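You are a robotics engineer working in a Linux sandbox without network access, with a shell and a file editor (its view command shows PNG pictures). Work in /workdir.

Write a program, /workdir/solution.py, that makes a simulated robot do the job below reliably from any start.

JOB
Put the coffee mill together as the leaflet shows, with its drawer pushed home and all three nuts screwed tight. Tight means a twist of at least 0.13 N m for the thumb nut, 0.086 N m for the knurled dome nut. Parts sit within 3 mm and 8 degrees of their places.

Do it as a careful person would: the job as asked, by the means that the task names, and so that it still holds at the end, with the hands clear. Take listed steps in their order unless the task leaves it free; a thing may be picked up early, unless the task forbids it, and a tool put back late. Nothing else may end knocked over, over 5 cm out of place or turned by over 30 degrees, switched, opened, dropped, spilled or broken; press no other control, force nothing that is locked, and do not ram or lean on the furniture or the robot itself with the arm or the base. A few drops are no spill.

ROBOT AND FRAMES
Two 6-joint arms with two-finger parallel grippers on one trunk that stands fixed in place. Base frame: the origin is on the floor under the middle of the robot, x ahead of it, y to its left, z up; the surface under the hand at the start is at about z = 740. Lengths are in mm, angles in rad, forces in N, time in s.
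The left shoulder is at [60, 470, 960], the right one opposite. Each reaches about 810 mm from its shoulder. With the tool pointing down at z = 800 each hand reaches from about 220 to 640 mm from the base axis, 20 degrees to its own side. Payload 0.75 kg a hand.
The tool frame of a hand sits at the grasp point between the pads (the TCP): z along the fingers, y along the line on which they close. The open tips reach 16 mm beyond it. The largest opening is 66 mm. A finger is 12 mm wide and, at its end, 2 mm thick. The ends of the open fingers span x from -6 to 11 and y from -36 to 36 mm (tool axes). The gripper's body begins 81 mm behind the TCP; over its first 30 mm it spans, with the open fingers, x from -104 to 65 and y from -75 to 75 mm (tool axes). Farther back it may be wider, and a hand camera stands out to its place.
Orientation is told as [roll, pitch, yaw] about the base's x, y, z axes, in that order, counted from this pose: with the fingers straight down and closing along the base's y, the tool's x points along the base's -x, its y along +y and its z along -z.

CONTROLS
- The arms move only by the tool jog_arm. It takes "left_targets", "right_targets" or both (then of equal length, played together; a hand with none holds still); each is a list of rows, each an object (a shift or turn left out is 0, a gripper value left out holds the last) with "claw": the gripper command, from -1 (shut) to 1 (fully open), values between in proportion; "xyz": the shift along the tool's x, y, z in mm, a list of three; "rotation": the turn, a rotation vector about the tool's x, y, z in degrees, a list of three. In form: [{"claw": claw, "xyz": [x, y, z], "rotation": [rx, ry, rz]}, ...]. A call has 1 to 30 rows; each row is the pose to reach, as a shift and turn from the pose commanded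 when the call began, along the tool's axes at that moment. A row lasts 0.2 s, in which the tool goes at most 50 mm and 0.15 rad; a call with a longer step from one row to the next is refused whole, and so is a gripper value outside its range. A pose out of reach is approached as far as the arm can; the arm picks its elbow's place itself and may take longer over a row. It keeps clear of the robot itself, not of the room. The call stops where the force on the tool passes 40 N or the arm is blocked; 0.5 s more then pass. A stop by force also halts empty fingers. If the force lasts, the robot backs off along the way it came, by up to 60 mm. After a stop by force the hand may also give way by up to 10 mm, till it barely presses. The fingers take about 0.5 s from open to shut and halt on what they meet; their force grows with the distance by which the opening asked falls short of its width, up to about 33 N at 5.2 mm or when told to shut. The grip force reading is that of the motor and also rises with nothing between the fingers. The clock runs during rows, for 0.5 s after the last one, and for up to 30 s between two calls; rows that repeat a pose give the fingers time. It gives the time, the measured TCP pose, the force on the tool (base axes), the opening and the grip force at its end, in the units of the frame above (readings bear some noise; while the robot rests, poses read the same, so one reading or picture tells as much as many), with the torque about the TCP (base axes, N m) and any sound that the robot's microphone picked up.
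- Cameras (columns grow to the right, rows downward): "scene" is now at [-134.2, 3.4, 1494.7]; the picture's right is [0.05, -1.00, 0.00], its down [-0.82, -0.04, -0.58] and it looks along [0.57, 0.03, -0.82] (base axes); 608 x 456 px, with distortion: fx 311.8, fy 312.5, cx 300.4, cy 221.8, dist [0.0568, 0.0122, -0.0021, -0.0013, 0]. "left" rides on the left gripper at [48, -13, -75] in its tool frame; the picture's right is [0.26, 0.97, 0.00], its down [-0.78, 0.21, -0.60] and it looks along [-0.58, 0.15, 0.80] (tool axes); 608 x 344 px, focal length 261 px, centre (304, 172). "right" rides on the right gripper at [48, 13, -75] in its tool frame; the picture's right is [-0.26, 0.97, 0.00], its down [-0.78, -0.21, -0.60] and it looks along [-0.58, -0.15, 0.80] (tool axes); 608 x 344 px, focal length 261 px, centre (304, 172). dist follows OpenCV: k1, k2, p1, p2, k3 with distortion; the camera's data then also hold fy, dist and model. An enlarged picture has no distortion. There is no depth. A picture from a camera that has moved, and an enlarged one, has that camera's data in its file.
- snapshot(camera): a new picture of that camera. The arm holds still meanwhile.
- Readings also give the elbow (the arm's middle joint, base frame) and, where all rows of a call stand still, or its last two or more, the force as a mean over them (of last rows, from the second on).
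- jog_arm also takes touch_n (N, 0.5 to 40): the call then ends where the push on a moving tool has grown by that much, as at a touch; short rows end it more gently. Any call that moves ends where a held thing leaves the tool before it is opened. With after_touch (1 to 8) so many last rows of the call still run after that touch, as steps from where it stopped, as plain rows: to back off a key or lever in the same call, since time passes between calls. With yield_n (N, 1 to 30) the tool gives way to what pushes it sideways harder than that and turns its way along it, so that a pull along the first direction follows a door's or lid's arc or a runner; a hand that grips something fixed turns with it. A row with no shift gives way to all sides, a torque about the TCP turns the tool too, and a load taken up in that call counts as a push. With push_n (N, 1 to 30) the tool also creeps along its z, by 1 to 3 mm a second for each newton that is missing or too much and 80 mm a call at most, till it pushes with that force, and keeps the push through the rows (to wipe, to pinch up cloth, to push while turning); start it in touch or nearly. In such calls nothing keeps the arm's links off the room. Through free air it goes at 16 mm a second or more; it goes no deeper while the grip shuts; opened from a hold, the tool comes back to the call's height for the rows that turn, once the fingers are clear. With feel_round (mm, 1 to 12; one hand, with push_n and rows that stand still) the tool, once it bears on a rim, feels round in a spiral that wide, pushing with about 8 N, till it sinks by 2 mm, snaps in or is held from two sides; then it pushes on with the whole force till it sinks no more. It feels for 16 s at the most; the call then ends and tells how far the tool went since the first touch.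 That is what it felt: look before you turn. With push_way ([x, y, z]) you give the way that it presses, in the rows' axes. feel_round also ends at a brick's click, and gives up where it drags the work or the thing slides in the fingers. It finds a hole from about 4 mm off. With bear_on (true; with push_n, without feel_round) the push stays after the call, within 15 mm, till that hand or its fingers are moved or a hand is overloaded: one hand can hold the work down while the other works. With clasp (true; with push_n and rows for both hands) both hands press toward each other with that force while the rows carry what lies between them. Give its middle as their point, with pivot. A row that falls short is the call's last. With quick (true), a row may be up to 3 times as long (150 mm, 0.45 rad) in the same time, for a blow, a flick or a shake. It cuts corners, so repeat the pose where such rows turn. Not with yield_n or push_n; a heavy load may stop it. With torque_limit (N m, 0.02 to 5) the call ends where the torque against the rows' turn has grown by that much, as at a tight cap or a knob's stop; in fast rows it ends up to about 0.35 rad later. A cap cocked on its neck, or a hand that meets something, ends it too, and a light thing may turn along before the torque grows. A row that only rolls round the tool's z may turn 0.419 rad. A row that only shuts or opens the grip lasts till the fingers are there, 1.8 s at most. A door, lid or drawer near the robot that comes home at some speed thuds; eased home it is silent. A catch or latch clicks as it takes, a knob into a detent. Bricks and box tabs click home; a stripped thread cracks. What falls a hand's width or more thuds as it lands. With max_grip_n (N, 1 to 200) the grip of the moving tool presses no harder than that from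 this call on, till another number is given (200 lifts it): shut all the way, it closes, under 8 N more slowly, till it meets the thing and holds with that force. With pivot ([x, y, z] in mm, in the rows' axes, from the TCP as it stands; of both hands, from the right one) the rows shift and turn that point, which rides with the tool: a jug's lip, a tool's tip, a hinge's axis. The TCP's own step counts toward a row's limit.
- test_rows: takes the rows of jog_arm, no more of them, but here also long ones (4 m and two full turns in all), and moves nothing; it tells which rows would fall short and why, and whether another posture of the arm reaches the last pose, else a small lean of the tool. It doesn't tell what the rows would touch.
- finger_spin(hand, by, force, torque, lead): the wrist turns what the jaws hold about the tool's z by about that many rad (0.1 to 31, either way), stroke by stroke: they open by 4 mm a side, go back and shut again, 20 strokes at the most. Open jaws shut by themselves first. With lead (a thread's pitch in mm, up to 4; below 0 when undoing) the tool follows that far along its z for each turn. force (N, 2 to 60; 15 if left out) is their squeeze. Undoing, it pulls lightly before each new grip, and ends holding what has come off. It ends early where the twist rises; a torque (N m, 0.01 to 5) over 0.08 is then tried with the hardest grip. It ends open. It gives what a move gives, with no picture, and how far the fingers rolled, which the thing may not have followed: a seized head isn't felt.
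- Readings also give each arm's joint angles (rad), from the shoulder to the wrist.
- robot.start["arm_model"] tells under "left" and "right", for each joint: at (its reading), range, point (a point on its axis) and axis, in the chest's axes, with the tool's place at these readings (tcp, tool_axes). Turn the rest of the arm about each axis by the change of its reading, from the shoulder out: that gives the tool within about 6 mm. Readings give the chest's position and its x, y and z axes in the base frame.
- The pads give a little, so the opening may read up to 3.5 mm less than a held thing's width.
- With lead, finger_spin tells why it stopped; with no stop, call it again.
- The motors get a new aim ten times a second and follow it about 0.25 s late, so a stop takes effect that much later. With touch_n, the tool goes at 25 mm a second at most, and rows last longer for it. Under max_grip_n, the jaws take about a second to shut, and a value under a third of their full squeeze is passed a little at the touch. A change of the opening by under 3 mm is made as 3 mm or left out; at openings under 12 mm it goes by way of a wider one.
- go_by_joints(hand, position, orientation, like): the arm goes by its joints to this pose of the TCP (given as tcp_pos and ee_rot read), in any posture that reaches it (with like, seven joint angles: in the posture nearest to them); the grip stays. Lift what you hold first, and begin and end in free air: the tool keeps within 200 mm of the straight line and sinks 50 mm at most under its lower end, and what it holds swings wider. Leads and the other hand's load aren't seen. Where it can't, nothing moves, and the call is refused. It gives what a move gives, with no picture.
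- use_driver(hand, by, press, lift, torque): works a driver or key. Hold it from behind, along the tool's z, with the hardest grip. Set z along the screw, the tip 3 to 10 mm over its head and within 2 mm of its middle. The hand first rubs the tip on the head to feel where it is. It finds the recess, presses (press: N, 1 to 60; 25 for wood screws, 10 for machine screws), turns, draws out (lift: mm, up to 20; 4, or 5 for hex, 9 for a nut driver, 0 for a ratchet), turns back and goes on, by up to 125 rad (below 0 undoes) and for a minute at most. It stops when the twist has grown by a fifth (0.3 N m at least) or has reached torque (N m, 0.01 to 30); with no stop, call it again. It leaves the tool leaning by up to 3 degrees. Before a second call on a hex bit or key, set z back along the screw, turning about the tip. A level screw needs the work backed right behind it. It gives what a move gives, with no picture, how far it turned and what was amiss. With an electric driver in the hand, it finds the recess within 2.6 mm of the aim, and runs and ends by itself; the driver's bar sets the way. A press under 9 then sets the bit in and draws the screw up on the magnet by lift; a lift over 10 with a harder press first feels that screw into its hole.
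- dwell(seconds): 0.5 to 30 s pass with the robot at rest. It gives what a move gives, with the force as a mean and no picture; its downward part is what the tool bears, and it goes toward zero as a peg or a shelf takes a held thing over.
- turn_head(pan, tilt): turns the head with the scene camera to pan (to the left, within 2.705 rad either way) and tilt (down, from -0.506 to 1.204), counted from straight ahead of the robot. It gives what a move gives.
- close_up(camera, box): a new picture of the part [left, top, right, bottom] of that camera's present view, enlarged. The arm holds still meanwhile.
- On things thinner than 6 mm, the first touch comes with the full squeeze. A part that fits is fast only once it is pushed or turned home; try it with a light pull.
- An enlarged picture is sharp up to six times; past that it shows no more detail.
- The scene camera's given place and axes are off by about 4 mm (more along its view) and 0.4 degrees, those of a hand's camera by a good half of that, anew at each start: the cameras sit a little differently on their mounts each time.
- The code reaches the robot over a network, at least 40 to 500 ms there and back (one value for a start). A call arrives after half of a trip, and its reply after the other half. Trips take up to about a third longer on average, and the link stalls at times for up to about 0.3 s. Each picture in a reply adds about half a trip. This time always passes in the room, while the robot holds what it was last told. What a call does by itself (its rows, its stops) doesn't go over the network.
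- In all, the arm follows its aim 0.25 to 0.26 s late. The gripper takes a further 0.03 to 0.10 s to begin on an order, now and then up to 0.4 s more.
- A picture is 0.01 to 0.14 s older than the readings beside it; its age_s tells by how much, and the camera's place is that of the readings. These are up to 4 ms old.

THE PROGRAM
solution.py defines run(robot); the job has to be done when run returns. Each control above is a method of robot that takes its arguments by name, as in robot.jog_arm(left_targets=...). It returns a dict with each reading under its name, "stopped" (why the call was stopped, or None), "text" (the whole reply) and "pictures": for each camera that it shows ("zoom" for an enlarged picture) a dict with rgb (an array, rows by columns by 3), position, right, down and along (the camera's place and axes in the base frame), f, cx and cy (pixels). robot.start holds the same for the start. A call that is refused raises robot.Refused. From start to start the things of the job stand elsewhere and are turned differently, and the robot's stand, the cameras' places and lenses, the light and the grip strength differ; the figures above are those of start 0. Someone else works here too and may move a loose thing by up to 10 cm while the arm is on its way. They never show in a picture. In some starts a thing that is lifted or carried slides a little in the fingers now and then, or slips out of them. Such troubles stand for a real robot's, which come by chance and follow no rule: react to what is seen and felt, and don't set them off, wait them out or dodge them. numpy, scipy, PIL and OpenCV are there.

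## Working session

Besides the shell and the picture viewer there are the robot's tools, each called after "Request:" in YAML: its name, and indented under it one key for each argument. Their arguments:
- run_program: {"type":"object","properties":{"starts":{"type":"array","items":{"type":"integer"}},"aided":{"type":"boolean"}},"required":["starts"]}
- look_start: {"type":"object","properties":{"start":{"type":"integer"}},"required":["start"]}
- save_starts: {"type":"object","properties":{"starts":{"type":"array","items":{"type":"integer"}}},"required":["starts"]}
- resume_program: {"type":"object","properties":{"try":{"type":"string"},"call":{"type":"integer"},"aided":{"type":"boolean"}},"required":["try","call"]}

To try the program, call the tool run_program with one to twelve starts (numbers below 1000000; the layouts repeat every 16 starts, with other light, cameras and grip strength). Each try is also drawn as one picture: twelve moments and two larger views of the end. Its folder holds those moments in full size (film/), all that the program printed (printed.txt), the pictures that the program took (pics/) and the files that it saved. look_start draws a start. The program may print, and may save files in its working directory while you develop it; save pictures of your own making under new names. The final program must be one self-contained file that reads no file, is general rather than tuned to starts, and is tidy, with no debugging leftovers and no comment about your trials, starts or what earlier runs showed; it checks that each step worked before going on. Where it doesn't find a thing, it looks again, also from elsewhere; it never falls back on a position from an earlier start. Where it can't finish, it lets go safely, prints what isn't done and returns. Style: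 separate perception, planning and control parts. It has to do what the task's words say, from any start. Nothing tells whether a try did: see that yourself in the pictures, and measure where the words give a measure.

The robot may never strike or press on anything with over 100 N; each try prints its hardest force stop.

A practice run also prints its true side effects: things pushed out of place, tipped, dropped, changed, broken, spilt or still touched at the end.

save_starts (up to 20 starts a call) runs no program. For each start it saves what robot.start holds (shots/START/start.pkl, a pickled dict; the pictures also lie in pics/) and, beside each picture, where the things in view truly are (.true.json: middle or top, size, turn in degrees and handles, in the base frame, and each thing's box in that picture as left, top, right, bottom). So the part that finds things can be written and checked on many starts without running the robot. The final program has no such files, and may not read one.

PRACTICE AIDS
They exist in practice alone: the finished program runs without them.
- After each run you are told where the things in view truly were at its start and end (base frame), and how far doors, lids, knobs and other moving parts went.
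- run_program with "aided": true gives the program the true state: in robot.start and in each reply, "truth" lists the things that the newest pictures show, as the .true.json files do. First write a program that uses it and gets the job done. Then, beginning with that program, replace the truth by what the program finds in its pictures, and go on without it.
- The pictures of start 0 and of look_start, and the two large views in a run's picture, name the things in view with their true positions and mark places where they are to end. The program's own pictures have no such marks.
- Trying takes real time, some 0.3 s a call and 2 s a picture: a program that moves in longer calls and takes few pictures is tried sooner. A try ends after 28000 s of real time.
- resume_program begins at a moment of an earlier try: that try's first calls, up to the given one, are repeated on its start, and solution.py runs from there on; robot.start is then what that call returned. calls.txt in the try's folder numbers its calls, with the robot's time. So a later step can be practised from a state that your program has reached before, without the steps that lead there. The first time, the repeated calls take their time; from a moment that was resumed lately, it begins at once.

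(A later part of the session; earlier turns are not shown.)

```bash
cd /workdir && cat src/g_hand.py; cat dev/lib.py dev/x.py dev/full.py
```

```text
# =============================================================================
# Control: the hands.
# =============================================================================


class Trouble(Exception):
    """A step did not go as it should."""


class Link:
    """The robot's calls, with the newest readings kept."""

    def __init__(self, robot):
        self.robot, self.readings = robot, robot.start

    def call(self, name, **arguments):
        try:
            reply = getattr(self.robot, name)(**arguments)
        except self.robot.Refused as refusal:
            raise Trouble(f"{name} was refused: {refusal}") from refusal
        if "left_tcp_pos" in reply:
            self.readings = reply
        return reply


SAG = np.array([0.0, -17.0, -9.0, 0.0, 1.0, 0.0]) / 1000
BIG = np.array([True, True, True, False, False, False])
MOST_SLACK = np.array([20.0, 60.0, 40.0, 6.0, 6.0, 6.0]) / 1000
OFFSET_SPREAD = np.array([25.0, 20.0, 25.0, 60.0, 50.0, 50.0]) / 1000
OFFSET_DRIFT = np.array([2.0, 2.5, 3.0, 6.0, 6.0, 6.0]) / 1000
ROW_TURN = 0.12


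def claw_for(opening):
    return float(np.clip(2 * opening / FULL_OPENING - 1, -1.0, 1.0))


class Hand:
    """One arm with its gripper and camera. Its poses are true ones, as far as they are known."""

    def __init__(self, link, name):
        self.link, self.name = link, name
        start = link.robot.start
        self.arm = Kinematics(start["arm_model"][name], np.array(start["chest position"]))
        self.camera = Camera(link, name, start["pictures"][name])
        self.mount = inverse(self.read) @ View(start["pictures"][name]).pose
        self.slack, self.offsets, self.travel = np.zeros(6), np.zeros(6), 0.0
        self.load, self.hold = None, None
        at_tool = self.arm.jacobian(self.joints)[:3] / 6.0
        self.doubt = np.linalg.inv(np.diag(OFFSET_SPREAD ** -2) + at_tool.T @ at_tool)

    def reading(self, key):
        return np.array(self.link.readings[f"{self.name}_{key}"])

    @property
    def read(self):
        """The tool's pose as the motors tell it."""
        return pose_of(Rotation.from_euler("xyz", self.reading("ee_rot")).as_matrix(), self.reading("tcp_pos")) @ TOOL_DOWN

    @property
    def pose(self):
        return self.arm.forward(self.joints + self.offsets)

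    @property
    def joints(self):
        return self.arm.solve(self.read)

    @property
    def opening(self):
        return float(self.reading("gripper_width"))

    @property
    def twist(self):
        """The torque against a roll about the tool's z, with the wrist's friction in it."""
        return float(-self.reading("ft_torque") @ self.pose[:3, 2])

    def joints_for(self, pose):
        return self.arm.solve(pose) - self.offsets

    def friction(self, joints):
        """How far the command has to lead each of the three big joints before it moves."""
        reach = length((self.arm.frames(joints)[1] - self.arm.shoulder)[:2])
        return np.array([3.5, np.clip(0.06 * reach - 16.0, 8.0, 18.0), 5.5, 0.0, 0.0, 0.0]) / 1000

    def play(self, path, opening=None, rows_each=1, lead=None, **options):
        """Goes through joint angles, a row each. The big joints get a lead; the wrist's misses count half, as they scatter."""
        start = before = self.joints
        origin = inverse(self.arm.forward(start + SAG + self.slack))
        slack, poses = self.slack * BIG if lead is None else lead, [HERE]
        for joints in path:
            way = np.clip((joints - before) / 0.002, -1.0, 1.0)
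            slack = slack + way * np.maximum(self.friction(joints) - np.sign(way) * slack, 0.0)
            last, pose, before = poses[-1], origin @ self.arm.forward(joints + SAG + slack), joints
            step = gap(last, pose)
            count = max(rows_each, 1 + int(max(length(step[:3]) / 48.0, length(step[3:]) / (0.4 if options.get("quick") else 0.145))))
            poses += [between(last, pose, (k + 1) / count) for k in range(count)]
        claw = {} if opening is None else {"claw": claw_for(opening)}
        rows = [{"xyz": pose[:3, 3].tolist(), "rotation": np.degrees(rotvec_of(pose)).tolist(), **claw} for pose in poses[1:31]]
        reply = self.link.call("jog_arm", **{f"{self.name}_targets": rows}, **options)
        slid = np.clip(np.abs(self.joints - start) / 0.08, 0.0, 1.0)
        slack = slack + (before - self.joints) * np.where(BIG, 1.0 - slid, 0.5)
        self.slack = np.zeros(6) if reply["stopped"] else np.clip(slack, -MOST_SLACK, MOST_SLACK)
        self.travel += 0.05 + length((self.joints - start)[:5]) + 0.1 * abs((self.joints - start)[5])
        if self.load and self.opening < max(self.hold.width - 6.0, self.hold.width / 3):
            name, self.load = self.load.kind.name, None
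            raise Trouble(f"the {name} has slipped out of the fingers")
        return reply

    def follow(self, course, step, **options):
        """Goes along joint angles that are given as a function from 0 to 1, at step mm a row."""
        shares = np.linspace(0.0, 1.0, 21)
        poses = [self.arm.forward(course(share)) for share in shares]
        steps = np.array([gap(a, b) for a, b in zip(poses, poses[1:])])
        rates = np.maximum(np.linalg.norm(steps[:, :3], axis=1) / step, np.linalg.norm(steps[:, 3:], axis=1) / ROW_TURN)
        marks = np.r_[0.0, np.cumsum(rates + 1e-6)]
        count = int(np.ceil(marks[-1]))
        path = [course(share) for share in np.interp(np.arange(1, count + 1) / count * marks[-1], marks, shares)]
        for part in np.array_split(path, 1 + count // 27):
            reply = self.play(part, **options)
            if reply["stopped"]:
                break
        return reply

    def line(self, goal, step=15.0, **options):
        """Goes to a pose in a straight line."""
        start = self.pose
        return self.follow(lambda share: self.joints_for(between(start, goal, share)), step, **options)

    def travel_to(self, goal, room, opening=None):
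        """Goes to a pose over whatever is in the way."""
        solid = hand_solid(max(self.opening, opening or 0.0), *([self.load.body] if self.load else []))
        course = plan_way(self.arm, room, solid, self.joints + self.offsets, self.arm.solve(goal))
        return self.follow(lambda share: course(share) - self.offsets, 25.0 if self.load else 35.0, opening=opening)

    @property
    def carried(self):
        """The pose of what the hand holds."""
        return self.pose @ self.load.pose

    def tool_for(self, pose):
        """The tool's pose that brings what it holds to a pose."""
        return pose @ inverse(self.load.pose)

    def miss(self, goal, point):
        return gap(self.pose @ shift(point), goal @ shift(point))

    def nudge(self, goal, point=ORIGIN, way=Z, **options):
        """One small move of a point that rides with the tool. It is most exact across a way, and spares the big joints."""
        joints = self.joints
        weights = np.eye(6) / 0.009
        weights[:3, :3] = np.eye(3) / 0.5 - np.outer(way, way) * (1 / 0.5 - 1 / 1.0)
        effect = self.arm.jacobian(joints + self.offsets)
        effect[:3] -= cross_matrix(goal[:3, :3] @ point) @ effect[3:]
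        effect, miss, choices = weights @ effect, weights @ self.miss(goal, point), []
        for free in product((False, True), repeat=3):
            used, step = np.r_[free, True, True, True], np.zeros(6)
            step[used] = np.linalg.lstsq(effect[:, used], miss, rcond=None)[0]
            turned_round = (step * self.slack < 0) * np.minimum(np.abs(self.slack) / 0.01, 1.0) * BIG
            choices.append((length(effect @ step - miss) ** 2 + 0.2 * sum(free) + 1.5 * turned_round.sum(), step))
        return self.play([joints + min(choices, key=lambda choice: choice[0])[1]], rows_each=3, **options)

    def settle(self, goal, within=1.0, point=ORIGIN, way=Z, tries=5):
        """Brings a point that rides with the tool to its place, and the tool nearly to its axes."""
        for _ in range(tries):
            miss = self.miss(goal, point)
            along = miss[:3] @ way
            if max(length(miss[:3] - way * along), abs(along) * 0.6, length(miss[3:]) * 70.0) < within:
                break
            self.nudge(goal, point, way)

    def roll(self, goal, point, **options):
        """Turns the upright tool to a goal's heading with the wrist alone, and keeps a point of it over the goal's.
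        The big joints creep meanwhile, so they are given a slight lead towards the goal."""
        first, last = self.joints + self.offsets, self.arm.solve(goal)
        lead = np.clip(2.0 * (last - first), -0.6 * self.friction(first), 0.6 * self.friction(first))
        joints, path = first.copy(), []
        for share in np.linspace(0.0, 1.0, 2 + int(abs(last[5] - first[5]) / (0.38 if options.get("quick") else 0.13)))[1:]:
            joints[5] = first[5] + (last[5] - first[5]) * share
            for _ in range(2):
                here, effect = self.arm.forward(joints), self.arm.jacobian(joints)[:, 3:5]
                effect = effect[:3] - cross_matrix(here[:3, :3] @ point) @ effect[3:]
                joints[3:5] += np.linalg.solve(effect[:2], (apply(goal, point) - apply(here, point))[:2])
            path.append(joints - self.offsets)
        return self.play(path, lead=lead, **options)

    def grip(self, opening, **options):
        """Opens or shuts the fingers to so many mm, and tells the opening that they come to."""
        self.link.call("jog_arm", **{f"{self.name}_targets": [{"claw": claw_for(opening)}]}, **options)
        return self.opening

    def release(self, opening):
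        """Opens the fingers to so many mm, draws them back, and opens them fully."""
        self.load = None
        self.grip(opening)
        self.line(backed(self.pose, 55.0))
        self.grip(FULL_OPENING)

    def look(self, points=None, margin=0.0):
        view = self.camera.close_up(self.pose @ self.mount, points, margin)
        view.screens = [(finger_screen(self.opening), self.pose)]
        return view

    def locate(self, view, shape, expected, own_doubt, reach, screens=(), least=0.35):
        """Fits a resting thing in a view of this hand, and learns from it how far the joints' readings are off."""
        self.doubt = self.doubt + np.diag(OFFSET_DRIFT ** 2) * min(self.travel, 1.0)
        self.travel, before = 0.0, self.pose
        effect = -self.arm.jacobian(self.joints + self.offsets)
        effect[:3] -= cross_matrix(expected[:3, 3] - before[:3, 3]) @ effect[3:]
        spread = effect @ self.doubt @ effect.T + own_doubt
        roll = np.degrees(np.sqrt(np.trace(spread[3:, 3:]) / 3))
        rolls = np.arange(-2, 3) * 3.0 if roll > 2 else (-2.0, 0.0, 2.0) if roll > 0.8 else (0.0,)
        fit = fit_near([view], shape, expected, spread, reach, screens, rolls, (0.95, 1.0, 1.05) if reach > 12 else (1.0,))
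        if fit.score >= least:
            gain = self.doubt @ effect.T @ np.linalg.inv(spread)
            self.offsets = self.offsets + gain @ gap(expected, fit.pose)
            self.doubt = self.doubt - gain @ (spread - fit.covariance) @ gain.T
            change = self.pose @ inverse(before)
            fit.pose, view.pose = change @ fit.pose, change @ view.pose
            view.screens = [(mesh, change @ pose) for mesh, pose in view.screens]
        return fit

    def locate_load(self, view, screens=()):
        """Fits what the hand holds in a view of its own. It may have slid down or swung round between the pads."""
        tool, load = self.pose, self.load
        play = doubt([1.5, 0.3, 1.5], [0.6, 3.0, 0.6], -load.pose[:3, 3])
        play[3:, 3:] += np.outer(load.pose[:3, 2], load.pose[:3, 2]) * np.radians(load.kind.twist) ** 2
        axes = np.kron(np.eye(2), tool[:3, :3])
        play = axes @ play @ axes.T
        fit = fit_near([view], load.kind.shape, self.carried, play, 4.0, screens, (0.0,))
        down = unit(-tool[2, :3] * [1, 0, 1])
        guesses = [tool @ shift(down * drop) @ turn(Y, swing, PIVOT) @ load.pose
                   for drop in np.arange(0.0, load.kind.slide + 1, 4.0) for swing in range(-18, 19, 6) if drop or swing]
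        slid = fit_best(view, load.kind.shape, guesses, play, 2.5, screens, max(20, fit.count // 2))
        if slid.score > fit.score + 0.06 and slid.count > fit.count / 2:
            print("  SLID", g6(self.carried, slid.pose), fit.score, slid.score)  #dev
            fit = slid
        if fit.score >= load.kind.least:
            load.pose = inverse(tool) @ fit.pose
        return fit

    def find_mount(self):
        """Finds from the open fingers how the camera sits on the hand."""
        fingers = finger_lines(self.opening)
        view = self.camera.close_up(self.mount, [[4, -33, 16], [4, 33, 16], [0, -36, -14], [0, 36, -14]], 8.0)
        fit = fit_near([view], [(fingers, HERE)], HERE, doubt(3.0, 0.2, view.eye), 13.0, (), (0.0,), np.arange(0.85, 1.16, 0.03))
        if fit.score < 0.55:
            raise Trouble(f"the {self.name} camera does not show the fingers clearly")
        self.mount = inverse(fit.pose) @ self.mount
import json, glob, pickle, sys, time, os
from PIL import Image
for _f in sorted(glob.glob('/workdir/src/*.py')): exec(compile(open(_f).read(),_f,'exec'))
np.set_printoptions(precision=2,suppress=True,linewidth=200)
def load(path):
    path=path[:-4] if path.endswith('.png') else path
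    d=json.load(open(path+'.json')); d['rgb']=np.array(Image.open(path+'.png').convert('RGB')); return View(d)
def draw(view,bodies,screens=(),scale=1,gamma=0.7,spacing=3,img=None,col=(0,255,0)):
    if img is None:
        img=(255*(view.rgb/255.)**gamma).astype(np.uint8); img=cv2.resize(img,None,fx=scale,fy=scale,interpolation=cv2.INTER_CUBIC)
    if bodies:
        o=Outline(view,bodies,screens,spacing=spacing,most=3000)
        for p in o.pixels:
            x,y=np.round((p+.5)*scale-.5).astype(int); img[y:y+(2 if scale>1.6 else 1),x:x+(2 if scale>1.6 else 1)]=col
    return img
def sheet(imgs,out,cols=2):
    h=max(i.shape[0] for i in imgs); w=max(i.shape[1] for i in imgs)
    W=np.zeros((h*((len(imgs)+cols-1)//cols),w*cols,3),np.uint8)
    for k,i in enumerate(imgs): W[(k//cols)*h:(k//cols)*h+i.shape[0],(k%cols)*w:(k%cols)*w+i.shape[1]]=i
    Image.fromarray(W).save(out)
def g6(a,b): return gap(a,b)*np.r_[1,1,1,57.3,57.3,57.3]
def true_pose(t,mesh):
    """pose from a truth item (tilt direction unknown)"""
    T=upright(*t['centre'],t['yaw']); return T@shift(-mesh.middle)
def pack(v): return dict(rgb=v.rgb,f=v.focal,cx=v.centre[0]+.5,cy=v.centre[1]+.5,right=v.pose[:3,0],down=v.pose[:3,1],along=v.pose[:3,2],position=v.pose[:3,3])
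_fit_near=fit_near; LOG={'n':0,'link':None,'on':True}
def fit_near(views,shape,expected,cov,reach,screens=(),*a,**k):
    f=_fit_near(views,shape,expected,cov,reach,screens,*a,**k)
    if LOG['on'] and sys._getframe(1).f_code.co_name!='fit_best' and sys._getframe(2).f_code.co_name!='fit_best':
        LOG['n']+=1; nm=[k.name for k in KINDS.values() if k.mesh is shape[0][0]]; nm=nm[0] if nm else 'other'
        print('  [%d] %s %.2f n%d'%(LOG['n'],nm,f.score,f.count),np.round(g6(expected,f.pose),1))
        os.makedirs('fits',exist_ok=True)
        im=draw(views[0],[(m,expected@p) for m,p in shape],screens,col=(255,0,255),spacing=9)
        Image.fromarray(draw(views[0],[(m,f.pose@p) for m,p in shape],screens,img=im,spacing=4)).save('fits/%03d.png'%LOG['n'])
    return f
_call=Link.call
def _counted(self,name,**k):
    self.count=getattr(self,'count',0)+1
    r=_call(self,name,**k)
    if r.get('truth'): self.truth=r['truth']
    if r.get('stopped'): print('  STOP',self.count,name,r['stopped'])
    for line in r['text'].split('\n'):
        if 'sound' in line or 'heard' in line: print('  SOUND',self.count,line)
    return r
Link.call=_counted
def truth(job,*names):
    T=job.link.call('snapshot',camera='scene').get('truth',[])
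    for t in T:
        if any(n in t['name'] for n in names): print('  TRUE',t['name'],t['centre'],t['yaw'],t.get('tilt'),{k:v for k,v in t.items() if k not in('name','centre','yaw','tilt','size','box','foot_top_z')})
    return T
class _P(pickle.Pickler):
    def persistent_id(s,o):
        if isinstance(o,Link): return 'link'
        for n,v in globals().items():
            if o is v and isinstance(v,(Mesh,type)): return 'g:'+n
        if isinstance(o,Kind): return 'k:'+o.name
        if isinstance(o,Mesh):
            for n,v in BOARDS.items():
                if o is v: return 'b:'+n
def save(job,tag):
    if job.bench: views,job.bench.views,job.bench.plan=job.bench.views,[],None
    with open(tag+'.pkl','wb') as f: _P(f).dump((job.link.count,job))
    job.bench.views=views
    print('== SAVED',tag,'call',job.link.count)
def restore(robot,path):
    link=Link(robot)
    class U(pickle.Unpickler):
        def persistent_load(s,p): return link if p=='link' else {'g':globals(),'k':KINDS,'b':BOARDS}[p[0]][p[2:]]
    link.count,job=U(open(path,'rb')).load(); job.failures=0
    return job
def on_trouble(job):
    T=job.link.call('snapshot',camera='scene').get('truth',[])
    print('  TROUBLE call',job.link.count,'; '.join('%s %s y%s t%s'%(t['name'].split()[-2 if 'nut' in t['name'] else -1],[int(v) for v in t['centre']],t['yaw'],t.get('tilt')) for t in T if 'board' not in t['name']))
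    if job.bench: save(job,'trouble%d'%job.link.count)
def on_done(job,name):
    print('DONE',name,'t=%d'%job.link.readings['time_s']); save(job,'t%02d'%[t[0] for t in TASKS].index(name))
import builtins
def quiet():
    global print
    def print(*a,**k):
        s=' '.join(str(x) for x in a)
        with open('log.txt','a') as f: f.write(s+'\n')
        if s.startswith(('Could not','Not done','The coffee')): builtins.print(s)
def rows(hand,R,**k):
    return hand.link.call('jog_arm',**{hand.name+'_targets':R},**k)
def roll(hand,deg,**k):
    n=int(np.ceil(abs(deg)/k.pop('rate',23)))
    return rows(hand,[{'rotation':[0,0,deg*(i+1)/n]} for i in range(n)],**k)
def tr(job,*names):
    T=job.link.call('snapshot',camera='scene').get('truth',[])
    return [(t['name'][-5:],*t['centre'],t['yaw']) for t in T if (any(n in t['name'] for n in names) and t['centre'][2]>800) or 'box' in t['name']]
def tq(hand,n=4):
    v=[hand.reading('ft_torque')[2]]
    for i in range(n): hand.link.call('dwell',seconds=0.5); v.append(hand.reading('ft_torque')[2])
    return np.array(v)
def trace(job):
    _play=Hand.play
    def play(self,*a,**k):
        r=_play(self,*a,**k)
        print('   z %.1f'%(self.pose[2,3]), 'slack',np.round(self.slack*1000),'q',np.round(self.joints*1000), self.reading('wrist_force'), 'tw %.2f'%self.twist)
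        return r
    Hand.play=play
exec(open('/workdir/dev/lib.py').read()); exec(open('/workdir/dev/x.py').read()); quiet()
```

Request:
run_program:
  starts: [12,14,15,16,32,33,34,35,36,37,38,39]
  aided: true

```text
start 12: the program ran to its end; ended at 659 s after 476 calls; force stops 0; side effects: none; picture: runs/042_start12/film.png
truly, at the start (base frame, mm): coffee mill box middle [493.0, -76.0, 791.0], turned -106.0 degrees; mill drawer middle [521.0, 239.0, 769.0], turned 70.0 degrees; ring burr middle [630.0, 224.0, 762.0], turned 157.0 degrees; burr spindle middle [641.0, 94.0, 804.0], turned -90.0 degrees; mill hopper middle [620.0, -355.0, 776.0], turned 3.0 degrees; mill crank middle [460.0, -306.0, 768.0], turned -90.0 degrees; thumb nut middle [480.0, -231.0, 758.0], turned -88.0 degrees; thumb nut middle [527.0, -236.0, 758.0], turned 117.0 degrees; knurled dome nut middle [377.0, -333.0, 750.0], turned 105.0 degrees; burr board middle [571.0, 138.0, 752.0], turned -90.0 degrees; hopper board middle [545.0, -305.0, 745.0], turned -90.0 degrees
truly, at the end (base frame, mm): coffee mill box middle [296.0, -74.0, 791.0], turned -176.0 degrees; mill drawer middle [295.0, -45.0, 769.0], turned -176.0 degrees; ring burr middle [297.0, -75.0, 827.0], turned 124.0 degrees; burr spindle middle [296.0, -74.0, 855.0], turned -147.0 degrees; mill hopper middle [295.0, -74.0, 853.0], turned -131.0 degrees; mill crank middle [293.0, -29.0, 899.0], turned 93.0 degrees; thumb nut middle [248.0, -130.0, 845.0], turned -51.0 degrees; thumb nut middle [345.0, -19.0, 845.0], turned -62.0 degrees; knurled dome nut middle [295.0, -72.0, 913.0], turned -140.0 degrees
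Could not put in the spindle: the spindle has slipped out of the fingers.
Could not put on the second thumb nut: the thumb nut has slipped out of the fingers.
Could not put on the second thumb nut: it has slipped.
Could not put on the crank: it has slipped.
The coffee mill is laid together

start 14: the program ran to its end; ended at 543 s after 407 calls; force stops 0; side effects: none; picture: runs/042_start14/film.png
truly, at the start (base frame, mm): coffee mill box middle [480.0, 1.0, 791.0], turned 100.0 degrees; mill drawer middle [493.0, 314.0, 769.0], turned -112.0 degrees; ring burr middle [623.0, 293.0, 762.0], turned 159.0 degrees; burr spindle middle [620.0, 186.0, 804.0], turned -82.0 degrees; mill hopper middle [605.0, -205.0, 776.0], turned -90.0 degrees; mill crank middle [561.0, -326.0, 758.0], turned 179.0 degrees; thumb nut middle [432.0, -131.0, 758.0], turned 68.0 degrees; thumb nut middle [512.0, -189.0, 758.0], turned 23.0 degrees; knurled dome nut middle [414.0, -312.0, 750.0], turned -75.0 degrees; burr board middle [544.0, 221.0, 752.0], turned -82.0 degrees; hopper board middle [545.0, -205.0, 745.0], turned -90.0 degrees
truly, at the end (base frame, mm): coffee mill box middle [295.0, -73.0, 791.0], turned 180.0 degrees; mill drawer middle [296.0, -44.0, 769.0], turned 180.0 degrees; ring burr middle [295.0, -72.0, 827.0], turned 60.0 degrees; burr spindle middle [295.0, -72.0, 855.0], turned -120.0 degrees; mill hopper middle [295.0, -71.0, 853.0], turned -135.0 degrees; mill crank middle [274.0, -34.0, 899.0], turned 120.0 degrees; thumb nut middle [243.0, -125.0, 845.0], turned -143.0 degrees; thumb nut middle [347.0, -21.0, 845.0], turned 52.0 degrees; knurled dome nut middle [295.0, -70.0, 913.0], turned 30.0 degrees
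Could not put in the spindle: the spindle has slipped out of the fingers.
The coffee mill is laid together

start 15: the program ran to its end; ended at 508 s after 379 calls; force stops 0; side effects: none; picture: runs/042_start15/film.png
truly, at the start (base frame, mm): coffee mill box middle [521.0, -46.0, 791.0], turned -81.0 degrees; mill drawer middle [498.0, 248.0, 769.0], turned 162.0 degrees; ring burr middle [405.0, 142.0, 758.0], turned 163.0 degrees; burr spindle middle [611.0, 117.0, 804.0], turned -95.0 degrees; mill hopper middle [605.0, -255.0, 776.0], turned -90.0 degrees; mill crank middle [460.0, -256.0, 768.0], turned -90.0 degrees; thumb nut middle [525.0, -167.0, 758.0], turned 162.0 degrees; thumb nut middle [533.0, -216.0, 758.0], turned 41.0 degrees; knurled dome nut middle [485.0, -381.0, 750.0], turned 93.0 degrees; hopper board middle [545.0, -255.0, 745.0], turned -90.0 degrees; burr board middle [545.0, 168.0, 752.0], turned -95.0 degrees
truly, at the end (base frame, mm): coffee mill box middle [293.0, -74.0, 791.0], turned -178.0 degrees; mill drawer middle [292.0, -45.0, 769.0], turned -178.0 degrees; ring burr middle [292.0, -74.0, 827.0], turned 61.0 degrees; burr spindle middle [291.0, -74.0, 855.0], turned -148.0 degrees; mill hopper middle [291.0, -74.0, 853.0], turned -133.0 degrees; mill crank middle [252.0, -53.0, 899.0], turned 152.0 degrees; thumb nut middle [242.0, -127.0, 845.0], turned -5.0 degrees; thumb nut middle [343.0, -21.0, 845.0], turned 78.0 degrees; knurled dome nut middle [290.0, -73.0, 913.0], turned -129.0 degrees
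Could not put in the spindle: the spindle has slipped out of the fingers.
The coffee mill is laid together

start 16: the program ran to its end; ended at 649 s after 375 calls; force stops 0; side effects: none; picture: runs/042_start16/film.png
truly, at the start (base frame, mm): coffee mill box middle [440.0, 120.0, 791.0], turned -164.0 degrees; mill drawer middle [534.0, 431.0, 768.0], turned 68.0 degrees; ring burr middle [410.0, 258.0, 759.0], turned 86.0 degrees; burr spindle middle [613.0, 280.0, 804.0], turned -93.0 degrees; mill hopper middle [613.0, -136.0, 776.0], turned 80.0 degrees; mill crank middle [460.0, -106.0, 768.0], turned -90.0 degrees; thumb nut middle [428.0, -28.0, 758.0], turned -35.0 degrees; thumb nut middle [525.0, -39.0, 758.0], turned -108.0 degrees; knurled dome nut middle [492.0, -208.0, 760.0], turned 148.0 degrees; hopper board middle [545.0, -105.0, 745.0], turned -90.0 degrees; burr board middle [545.0, 328.0, 752.0], turned -93.0 degrees
truly, at the end (base frame, mm): coffee mill box middle [308.0, -79.0, 791.0], turned -179.0 degrees; mill drawer middle [307.0, -50.0, 769.0], turned -180.0 degrees; ring burr middle [308.0, -80.0, 827.0], turned -179.0 degrees; burr spindle middle [308.0, -80.0, 855.0], turned -177.0 degrees; mill hopper middle [308.0, -80.0, 853.0], turned -135.0 degrees; mill crank middle [460.0, -106.0, 768.0], turned -90.0 degrees; thumb nut middle [257.0, -132.0, 845.0], turned 158.0 degrees; thumb nut middle [360.0, -29.0, 845.0], turned -18.0 degrees; knurled dome nut middle [492.0, -208.0, 760.0], turned 148.0 degrees; hopper board middle [545.0, -105.0, 745.0], turned -90.0 degrees; burr board middle [545.0, 328.0, 752.0], turned -93.0 degrees
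Could not put in the ring burr: it has slipped.
Could not put in the spindle: the spindle has slipped out of the fingers.
Could not put on the hopper: it has slipped.
Could not put on the second thumb nut: it has slipped.
Could not put on the second thumb nut: the thumb nut is not seen in its place.
Could not put on the second thumb nut: no hand can take the thumb nut.
Could not put on the second thumb nut: the thumb nut is not where it was.
Could not put on the second thumb nut: no hand can take the thumb nut.
Not done: put on the second thumb nut, put on the crank, put on the dome nut

start 32: the program ran to its end; ended at 668 s after 403 calls; force stops 0; side effects: none; picture: runs/042_start32/film.png
truly, at the start (base frame, mm): coffee mill box middle [440.0, 120.0, 791.0], turned -164.0 degrees; mill drawer middle [534.0, 431.0, 768.0], turned 68.0 degrees; ring burr middle [410.0, 258.0, 759.0], turned 86.0 degrees; burr spindle middle [613.0, 280.0, 804.0], turned -93.0 degrees; mill hopper middle [613.0, -136.0, 776.0], turned 80.0 degrees; mill crank middle [460.0, -106.0, 768.0], turned -90.0 degrees; thumb nut middle [428.0, -28.0, 758.0], turned -35.0 degrees; thumb nut middle [525.0, -39.0, 758.0], turned -108.0 degrees; knurled dome nut middle [492.0, -208.0, 760.0], turned 148.0 degrees; hopper board middle [545.0, -105.0, 745.0], turned -90.0 degrees; burr board middle [545.0, 328.0, 752.0], turned -93.0 degrees
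truly, at the end (base frame, mm): coffee mill box middle [310.0, -78.0, 791.0], turned -178.0 degrees; mill drawer middle [309.0, -49.0, 769.0], turned -179.0 degrees; ring burr middle [311.0, -78.0, 827.0], turned -58.0 degrees; burr spindle middle [309.0, -77.0, 855.0], turned -104.0 degrees; mill hopper middle [309.0, -77.0, 853.0], turned -133.0 degrees; mill crank middle [277.0, -46.0, 898.0], turned 136.0 degrees; thumb nut middle [260.0, -131.0, 845.0], turned 160.0 degrees; thumb nut middle [361.0, -24.0, 845.0], turned -17.0 degrees; knurled dome nut middle [308.0, -76.0, 913.0], turned 134.0 degrees; burr board middle [545.0, 328.0, 752.0], turned -93.0 degrees
Could not put in the spindle: the spindle has slipped out of the fingers.
Could not put on the hopper: it has slipped.
Could not put on the crank: it has slipped.
The coffee mill is laid together

start 33: the program ran to its end; ended at 343 s after 244 calls; force stops 0; side effects: none; picture: runs/042_start33/film.png
truly, at the start (base frame, mm): coffee mill box middle [585.0, 14.0, 791.0], turned 80.0 degrees; mill drawer middle [500.0, 296.0, 769.0], turned 143.0 degrees; ring burr middle [492.0, 176.0, 762.0], turned -5.0 degrees; burr spindle middle [667.0, 184.0, 804.0], turned -90.0 degrees; mill hopper middle [655.0, -205.0, 776.0], turned -90.0 degrees; mill crank middle [423.0, -264.0, 758.0], turned 24.0 degrees; thumb nut middle [553.0, -165.0, 758.0], turned -104.0 degrees; thumb nut middle [494.0, -156.0, 758.0], turned 69.0 degrees; knurled dome nut middle [576.0, -355.0, 750.0], turned -166.0 degrees; hopper board middle [595.0, -205.0, 745.0], turned -90.0 degrees; burr board middle [597.0, 229.0, 752.0], turned -90.0 degrees
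truly, at the end (base frame, mm): coffee mill box middle [294.0, -78.0, 791.0], turned 179.0 degrees; mill drawer middle [294.0, -49.0, 769.0], turned 179.0 degrees; ring burr middle [294.0, -79.0, 827.0], turned -1.0 degrees; burr spindle middle [762.0, -7.0, 749.0], turned -173.0 degrees; mill hopper middle [655.0, -205.0, 776.0], turned -90.0 degrees; mill crank middle [423.0, -264.0, 758.0], turned 24.0 degrees; thumb nut middle [553.0, -165.0, 758.0], turned -104.0 degrees; thumb nut middle [494.0, -156.0, 758.0], turned 69.0 degrees; knurled dome nut middle [576.0, -355.0, 750.0], turned -166.0 degrees; hopper board middle [595.0, -205.0, 745.0], turned -90.0 degrees
Could not put in the spindle: the spindle has slipped out of the fingers.
Could not put in the spindle: the spindle is not where it was.
Could not put in the spindle: the spindle is not where it was.
Could not put in the spindle: the spindle is not where it was.
Could not put in the spindle: the spindle is not between the fingers.
Not done: put in the spindle, put on the hopper, put on the first thumb nut, put on the second thumb nut, put on the crank, put on the dome nut

start 34: the program ran to its end; ended at 689 s after 405 calls; force stops 0; side effects: none; picture: runs/042_start34/film.png
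truly, at the start (base frame, mm): coffee mill box middle [460.0, 105.0, 791.0], turned 0.0 degrees; mill drawer middle [437.0, 384.0, 769.0], turned 115.0 degrees; ring burr middle [507.0, 274.0, 762.0], turned 12.0 degrees; burr spindle middle [614.0, 284.0, 804.0], turned -94.0 degrees; mill hopper middle [605.0, -105.0, 776.0], turned -90.0 degrees; mill crank middle [383.0, -143.0, 758.0], turned 39.0 degrees; thumb nut middle [468.0, -72.0, 758.0], turned 45.0 degrees; thumb nut middle [520.0, -105.0, 758.0], turned 90.0 degrees; knurled dome nut middle [436.0, -226.0, 750.0], turned 101.0 degrees; hopper board middle [545.0, -105.0, 745.0], turned -90.0 degrees; burr board middle [548.0, 334.0, 752.0], turned -94.0 degrees
truly, at the end (base frame, mm): coffee mill box middle [301.0, -26.0, 791.0], turned 177.0 degrees; mill drawer middle [302.0, 3.0, 769.0], turned 177.0 degrees; ring burr middle [300.0, -26.0, 827.0], turned -63.0 degrees; burr spindle middle [300.0, -26.0, 855.0], turned -168.0 degrees; mill hopper middle [300.0, -25.0, 853.0], turned 60.0 degrees; mill crank middle [270.0, 8.0, 898.0], turned 132.0 degrees; thumb nut middle [246.0, -76.0, 845.0], turned -148.0 degrees; thumb nut middle [355.0, 23.0, 845.0], turned 118.0 degrees; knurled dome nut middle [298.0, -24.0, 913.0], turned 83.0 degrees; burr board middle [547.0, 334.0, 752.0], turned -94.0 degrees
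Could not put in the ring burr: it has slipped.
Could not put in the spindle: the spindle has slipped out of the fingers.
Could not put on the hopper: it has slipped.
Could not put on the first thumb nut: it has slipped.
Could not put on the dome nut: it has slipped.
The coffee mill is laid together

start 35: the program ran to its end; ended at 540 s after 399 calls; force stops 0; side effects: none; picture: runs/042_start35/film.png
truly, at the start (base frame, mm): coffee mill box middle [525.0, 71.0, 791.0], turned -107.0 degrees; mill drawer middle [575.0, 379.0, 768.0], turned -166.0 degrees; ring burr middle [483.0, 277.0, 762.0], turned 82.0 degrees; burr spindle middle [627.0, 228.0, 804.0], turned -91.0 degrees; mill hopper middle [605.0, -155.0, 776.0], turned -90.0 degrees; mill crank middle [451.0, -287.0, 764.0], turned 133.0 degrees; thumb nut middle [567.0, -283.0, 748.0], turned -24.0 degrees; thumb nut middle [492.0, -134.0, 758.0], turned 150.0 degrees; knurled dome nut middle [473.0, -180.0, 760.0], turned 147.0 degrees; burr board middle [558.0, 274.0, 752.0], turned -91.0 degrees; hopper board middle [545.0, -155.0, 745.0], turned -90.0 degrees
truly, at the end (base frame, mm): coffee mill box middle [309.0, -75.0, 791.0], turned -178.0 degrees; mill drawer middle [308.0, -46.0, 769.0], turned -178.0 degrees; ring burr middle [308.0, -74.0, 827.0], turned -58.0 degrees; burr spindle middle [308.0, -74.0, 855.0], turned -103.0 degrees; mill hopper middle [308.0, -74.0, 853.0], turned -133.0 degrees; mill crank middle [275.0, -43.0, 898.0], turned 137.0 degrees; thumb nut middle [359.0, -21.0, 845.0], turned -8.0 degrees; thumb nut middle [258.0, -128.0, 845.0], turned 151.0 degrees; knurled dome nut middle [306.0, -72.0, 913.0], turned 26.0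 degrees
Could not put in the drawer: the drawer is not where it was.
Could not put in the ring burr: it has slipped.
Could not put in the spindle: the spindle has slipped out of the fingers.
Could not put on the hopper: it has slipped.
Could not put on the second thumb nut: it has slipped.
Could not put on the crank: it has slipped.
The coffee mill is laid together

start 36: the program ran to its end; ended at 662 s after 389 calls; force stops 0; side effects: none; picture: runs/042_start36/film.png
truly, at the start (base frame, mm): coffee mill box middle [525.0, 17.0, 791.0], turned -79.0 degrees; mill drawer middle [474.0, 335.0, 767.0], turned -109.0 degrees; ring burr middle [447.0, 147.0, 762.0], turned 16.0 degrees; burr spindle middle [620.0, 181.0, 804.0], turned -89.0 degrees; mill hopper middle [621.0, -198.0, 776.0], turned -89.0 degrees; mill crank middle [433.0, -246.0, 768.0], turned -46.0 degrees; thumb nut middle [442.0, -136.0, 758.0], turned -4.0 degrees; thumb nut middle [533.0, -209.0, 758.0], turned -153.0 degrees; knurled dome nut middle [445.0, -335.0, 750.0], turned -177.0 degrees; burr board middle [549.0, 224.0, 752.0], turned -89.0 degrees; hopper board middle [561.0, -199.0, 745.0], turned -89.0 degrees
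truly, at the end (base frame, mm): coffee mill box middle [291.0, -86.0, 791.0], turned -180.0 degrees; mill drawer middle [290.0, -57.0, 769.0], turned -180.0 degrees; ring burr middle [291.0, -86.0, 827.0], turned -120.0 degrees; burr spindle middle [290.0, -85.0, 855.0], turned -118.0 degrees; mill hopper middle [290.0, -85.0, 853.0], turned -135.0 degrees; mill crank middle [266.0, -47.0, 899.0], turned 122.0 degrees; thumb nut middle [239.0, -138.0, 845.0], turned 127.0 degrees; thumb nut middle [342.0, -33.0, 845.0], turned -122.0 degrees; knurled dome nut middle [289.0, -83.0, 913.0], turned -47.0 degrees
Could not put in the ring burr: it has slipped.
Could not put in the spindle: the spindle has slipped out of the fingers.
Could not put on the second thumb nut: it has slipped.
Could not put on the crank: it has slipped.
The coffee mill is laid together

start 37: the program ran to its end; ended at 771 s after 526 calls; force stops 0; side effects: none; picture: runs/042_start37/film.png
truly, at the start (base frame, mm): coffee mill box middle [487.0, 61.0, 791.0], turned -94.0 degrees; mill drawer middle [477.0, 384.0, 767.0], turned -156.0 degrees; ring burr middle [460.0, 189.0, 762.0], turned 163.0 degrees; burr spindle middle [615.0, 230.0, 804.0], turned -90.0 degrees; mill hopper middle [622.0, -267.0, 775.0], turned 92.0 degrees; mill crank middle [501.0, -297.0, 758.0], turned 144.0 degrees; thumb nut middle [443.0, -150.0, 758.0], turned 40.0 degrees; thumb nut middle [522.0, -66.0, 758.0], turned -99.0 degrees; knurled dome nut middle [369.0, -194.0, 750.0], turned -111.0 degrees; hopper board middle [545.0, -155.0, 745.0], turned -90.0 degrees; burr board middle [545.0, 275.0, 752.0], turned -90.0 degrees
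truly, at the end (base frame, mm): coffee mill box middle [319.0, -59.0, 791.0], turned -179.0 degrees; mill drawer middle [318.0, -30.0, 769.0], turned -179.0 degrees; ring burr middle [320.0, -59.0, 827.0], turned -119.0 degrees; burr spindle middle [319.0, -57.0, 855.0], turned -104.0 degrees; mill hopper middle [319.0, -57.0, 853.0], turned -134.0 degrees; mill crank middle [288.0, -27.0, 899.0], turned 136.0 degrees; thumb nut middle [268.0, -112.0, 845.0], turned 176.0 degrees; thumb nut middle [370.0, -5.0, 845.0], turned 8.0 degrees; knurled dome nut middle [318.0, -56.0, 913.0], turned 130.0 degrees
Could not put in the ring burr: the ring does not go in.
Could not put in the spindle: the spindle has slipped out of the fingers.
Could not put on the hopper: it has slipped.
Could not put on the second thumb nut: it has slipped.
The coffee mill is laid together

start 38: the program ran to its end; ended at 526 s after 398 calls; force stops 0; side effects: none; picture: runs/042_start38/film.png
truly, at the start (base frame, mm): coffee mill box middle [520.0, 9.0, 791.0], turned -92.0 degrees; mill drawer middle [459.0, 285.0, 769.0], turned -27.0 degrees; ring burr middle [562.0, 181.0, 762.0], turned 32.0 degrees; burr spindle middle [626.0, 194.0, 804.0], turned -86.0 degrees; mill hopper middle [613.0, -192.0, 776.0], turned 100.0 degrees; mill crank middle [472.0, -265.0, 768.0], turned 86.0 degrees; thumb nut middle [521.0, -129.0, 758.0], turned 50.0 degrees; thumb nut middle [476.0, -138.0, 758.0], turned -129.0 degrees; knurled dome nut middle [401.0, -288.0, 750.0], turned 174.0 degrees; burr board middle [554.0, 235.0, 752.0], turned -86.0 degrees; hopper board middle [545.0, -205.0, 745.0], turned -90.0 degrees
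truly, at the end (base frame, mm): coffee mill box middle [303.0, -81.0, 791.0], turned -179.0 degrees; mill drawer middle [303.0, -52.0, 769.0], turned -179.0 degrees; ring burr middle [303.0, -82.0, 827.0], turned -59.0 degrees; burr spindle middle [302.0, -81.0, 855.0], turned -130.0 degrees; mill hopper middle [302.0, -81.0, 853.0], turned 47.0 degrees; mill crank middle [287.0, -40.0, 899.0], turned 110.0 degrees; thumb nut middle [353.0, -28.0, 845.0], turned 82.0 degrees; thumb nut middle [252.0, -134.0, 845.0], turned 114.0 degrees; knurled dome nut middle [302.0, -80.0, 913.0], turned -35.0 degrees
Could not put in the spindle: the spindle has slipped out of the fingers.
The coffee mill is laid together

start 39: the program ran to its end; ended at 608 s after 421 calls; force stops 0; side effects: none; picture: runs/042_start39/film.png
truly, at the start (base frame, mm): coffee mill box middle [496.0, 7.0, 791.0], turned 20.0 degrees; mill drawer middle [445.0, 291.0, 769.0], turned -58.0 degrees; ring burr middle [616.0, 273.0, 762.0], turned -27.0 degrees; burr spindle middle [626.0, 179.0, 804.0], turned -88.0 degrees; mill hopper middle [630.0, -248.0, 776.0], turned -92.0 degrees; mill crank middle [480.0, -226.0, 768.0], turned 20.0 degrees; thumb nut middle [536.0, -116.0, 758.0], turned 176.0 degrees; thumb nut middle [471.0, -120.0, 758.0], turned -70.0 degrees; knurled dome nut middle [459.0, -308.0, 760.0], turned 31.0 degrees; hopper board middle [545.0, -205.0, 745.0], turned -90.0 degrees; burr board middle [555.0, 221.0, 752.0], turned -88.0 degrees
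truly, at the end (base frame, mm): coffee mill box middle [294.0, -69.0, 791.0], turned 176.0 degrees; mill drawer middle [297.0, -40.0, 769.0], turned 176.0 degrees; ring burr middle [294.0, -69.0, 827.0], turned -124.0 degrees; burr spindle middle [294.0, -68.0, 855.0], turned -125.0 degrees; mill hopper middle [294.0, -68.0, 853.0], turned -139.0 degrees; mill crank middle [276.0, -28.0, 898.0], turned 115.0 degrees; thumb nut middle [349.0, -21.0, 845.0], turned -149.0 degrees; thumb nut middle [238.0, -117.0, 845.0], turned 89.0 degrees; knurled dome nut middle [293.0, -66.0, 913.0], turned 134.0 degrees
Could not put in the spindle: the spindle has slipped out of the fingers.
Could not put on the hopper: the hopper has slipped out of the fingers.
Could not put on the dome nut: it has slipped.
The coffee mill is laid together
```

```bash
cd /workdir; grep -n "DONE\|PICK\|PUT\|SLID\|BLOCKED\|TROUBLE\|MISSED\|SOUND\|STOP\|CHECK\|Could\|SCAN\|CLOSE\|DROP\|PROBE" runs/042_start16/log.txt | tail -40 | cut -c1-260; echo; grep -n "hopper" runs/042_start34/log.txt | cut -c1-220 | tail -22
```

```text
178:PICK thumb nut right 25 3.1
199:  CHECK thumb nut [-0.04  0.01 -0.01  0.22  0.28 -0.04] 0.55
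203:PROBE present thumb nut [ 0.41  0.5   0.79 -0.28  0.46  0.04] 0.55
204:DONE put on the first thumb nut t=433
209:PROBE absent thumb nut [ 1.33  3.54 -0.95  0.97  0.95 -0.02] 0.19
210:PICK thumb nut right 25 3.9
224:DROP over place thumb nut 5.8
225:Could not put on the second thumb nut: it has slipped.
226:  TROUBLE call 291 box [308, -79, 791] y-179.0 t0; drawer [307, -50, 769] y-180.0 t0; burr [308, -80, 827] y-179.0 t0; spindle [308, -80, 855] y-177.0 t0; hopper [308, -80, 853] y-135.0 t0; crank [460, -106, 768] y-90.0 t0; thumb [257, -132, 845] y158.0 t0
232:  CHECK thumb nut [-1.69  2.88 -0.64 -1.14  0.06 -0.03] 0.32
233:Could not put on the second thumb nut: the thumb nut is not seen in its place.
234:  TROUBLE call 302 box [308, -79, 791] y-179.0 t0; drawer [307, -50, 769] y-180.0 t0; burr [308, -80, 827] y-179.0 t0; spindle [308, -80, 855] y-177.0 t0; hopper [308, -80, 853] y-135.0 t0; crank [460, -106, 768] y-90.0 t0; thumb [257, -132, 845] y158.0 t0
237:  CLOSE 0.22 129 [443.  -4. 749.] [439.   1. 757.] 90
238:  SCAN left [432. -16. 745.] 0.55 [ 412. -111.  755.] 90
239:  CLOSE 0.32 97 [ 417. -119.  763.] [ 417. -119.  763.] 90
240:  SCAN right [416. -97. 745.] 0.0 [0. 0. 8.] 0
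241:  SCAN right [ 540. -290.  745.] 0.0 [0. 0. 8.] 0
242:  SCAN right [540.   0. 745.] 0.0 [0. 0. 8.] 0
243:  SCAN left [540. 290. 745.] 0.0 [0. 0. 8.] 0
244:  SCAN right [ 320. -290.  745.] 0.0 [0. 0. 8.] 0
245:  SCAN left [320.   0. 745.] 0.78 [390. -39. 755.] 90
246:  CLOSE 0.65 69 [389. -37. 754.] [391. -40. 750.] 90
247:Could not put on the second thumb nut: no hand can take the thumb nut.
248:  TROUBLE call 332 box [308, -79, 791] y-179.0 t0; drawer [307, -50, 769] y-180.0 t0; burr [308, -80, 827] y-179.0 t0; spindle [308, -80, 855] y-177.0 t0; hopper [308, -80, 853] y-135.0 t0; crank [460, -106, 768] y-90.0 t0; thumb [257, -132, 845] y158.0 t0
251:  CLOSE 0.4 104 [443. -32. 760.] [443. -33. 759.] 83
252:PICK thumb nut right 2 20.4
254:Could not put on the second thumb nut: the thumb nut is not where it was.
255:  TROUBLE call 345 box [308, -79, 791] y-179.0 t0; drawer [307, -50, 769] y-180.0 t0; burr [308, -80, 827] y-179.0 t0; spindle [308, -80, 855] y-177.0 t0; hopper [308, -80, 853] y-135.0 t0; crank [460, -106, 768] y-90.0 t0; thumb [257, -132, 845] y158.0 t0
258:  CLOSE 0.23 123 [443.  -4. 749.] [438.   1. 757.] 91
259:  SCAN left [432. -16. 745.] 0.61 [ 412. -111.  755.] 90
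260:  CLOSE 0.46 82 [ 415. -114.  756.] [ 417. -120.  750.] 90
261:  SCAN right [416. -97. 745.] 0.0 [0. 0. 8.] 0
262:  SCAN right [ 540. -290.  745.] 0.0 [0. 0. 8.] 0
263:  SCAN right [540.   0. 745.] 0.0 [0. 0. 8.] 0
264:  SCAN left [540. 290. 745.] 0.0 [0. 0. 8.] 0
265:  SCAN right [ 320. -290.  745.] 0.0 [0. 0. 8.] 0
266:  SCAN left [320.   0. 745.] 0.79 [391. -40. 755.] 90
267:  CLOSE 0.72 63 [391. -39. 755.] [394. -42. 750.] 90
268:Could not put on the second thumb nut: no hand can take the thumb nut.
269:  TROUBLE call 375 box [308, -79, 791] y-179.0 t0; drawer [307, -50, 769] y-180.0 t0; burr [308, -80, 827] y-179.0 t0; spindle [308, -80, 855] y-177.0 t0; hopper [308, -80, 853] y-135.0 t0; crank [460, -106, 768] y-90.0 t0; thumb [257, -132, 845] y158.0 t0

68:  TROUBLE call 117 box [301, -26, 791] y177.0 t0; drawer [302, 3, 769] y177.0 t0; burr [301, -26, 827] y-63.0 t0; spindle [614, 284, 804] y-94.0 t0; hopper [605, -105, 776] y-90.0 t0; crank [383, -143, 758] y39.0 t0; 
93:  TROUBLE call 149 box [301, -26, 791] y177.0 t0; drawer [302, 3, 769] y177.0 t0; burr [301, -26, 827] y-63.0 t0; spindle [615, 278, 818] y-94.0 t0; hopper [605, -105, 776] y-90.0 t0; crank [383, -143, 758] y39.0 t0; 
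142:  [70] hopper 0.09 n386 [ 5.5  1.4  1.9 -0.1  1.3  0.5]
143:PROBE absent hopper [-5.49 -1.55  1.91  0.11 -1.3   0.53] 0.09
144:PICK hopper right 30 5.0
145:  [71] hopper 0.66 n783 [ 5.  -1.6  0.4 -0.2 -0.1  0.3]
146:  [72] hopper 0.68 n751 [-0.2 -0.2 -0.3 -0.2  0.1  0.1]
148:  [73] hopper 0.66 n524 [-0.4 -0.  -0.4  0.1  0.  -0. ]
150:  [74] hopper 0.18 n472 [-4.9  3.6 -1.6  2.1  3.  -0.3]
153:  [76] hopper 0.36 n525 [ 0.  -0.1 -0.2 -0.1 -0.  -0.2]
156:  [78] hopper 0.35 n672 [ 0.   0.   0.   0.1 -0.1 -0.5]
160:DROP over place hopper 40.5
161:Could not put on the hopper: it has slipped.
162:  TROUBLE call 233 box [301, -26, 791] y177.0 t0; drawer [302, 3, 769] y177.0 t0; burr [300, -26, 827] y-63.0 t0; spindle [300, -26, 855] y-164.0 t0; hopper [300, -27, 853] y60.0 t0; crank [383, -143, 758] y39.0 t0; 
167:  [83] hopper 0.42 n390 [-0.6 -0.8  0.1  0.5 -0.4 -0.3]
168:  CHECK hopper [ 0.59  0.85  0.11 -0.55  0.43 -0.33] 0.42
171:  [86] hopper 0.44 n390 [-0.4 -0.9  0.2  0.4 -0.7  0.8]
172:PROBE present hopper [ 0.4   0.91  0.23 -0.44  0.68  0.77] 0.44
173:DONE put on the hopper t=421
195:  TROUBLE call 276 box [301, -26, 791] y177.0 t0; drawer [302, 3, 769] y177.0 t0; burr [300, -26, 827] y-63.0 t0; spindle [300, -26, 855] y-164.0 t0; hopper [300, -27, 853] y60.0 t0; crank [383, -143, 758] y39.0 t0; 
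299:  TROUBLE call 392 box [301, -26, 791] y177.0 t0; drawer [302, 3, 769] y177.0 t0; burr [300, -26, 827] y-63.0 t0; spindle [300, -26, 855] y-168.0 t2; hopper [300, -25, 853] y60.0 t0; crank [270, 8, 898] y132.0 t9; th
```

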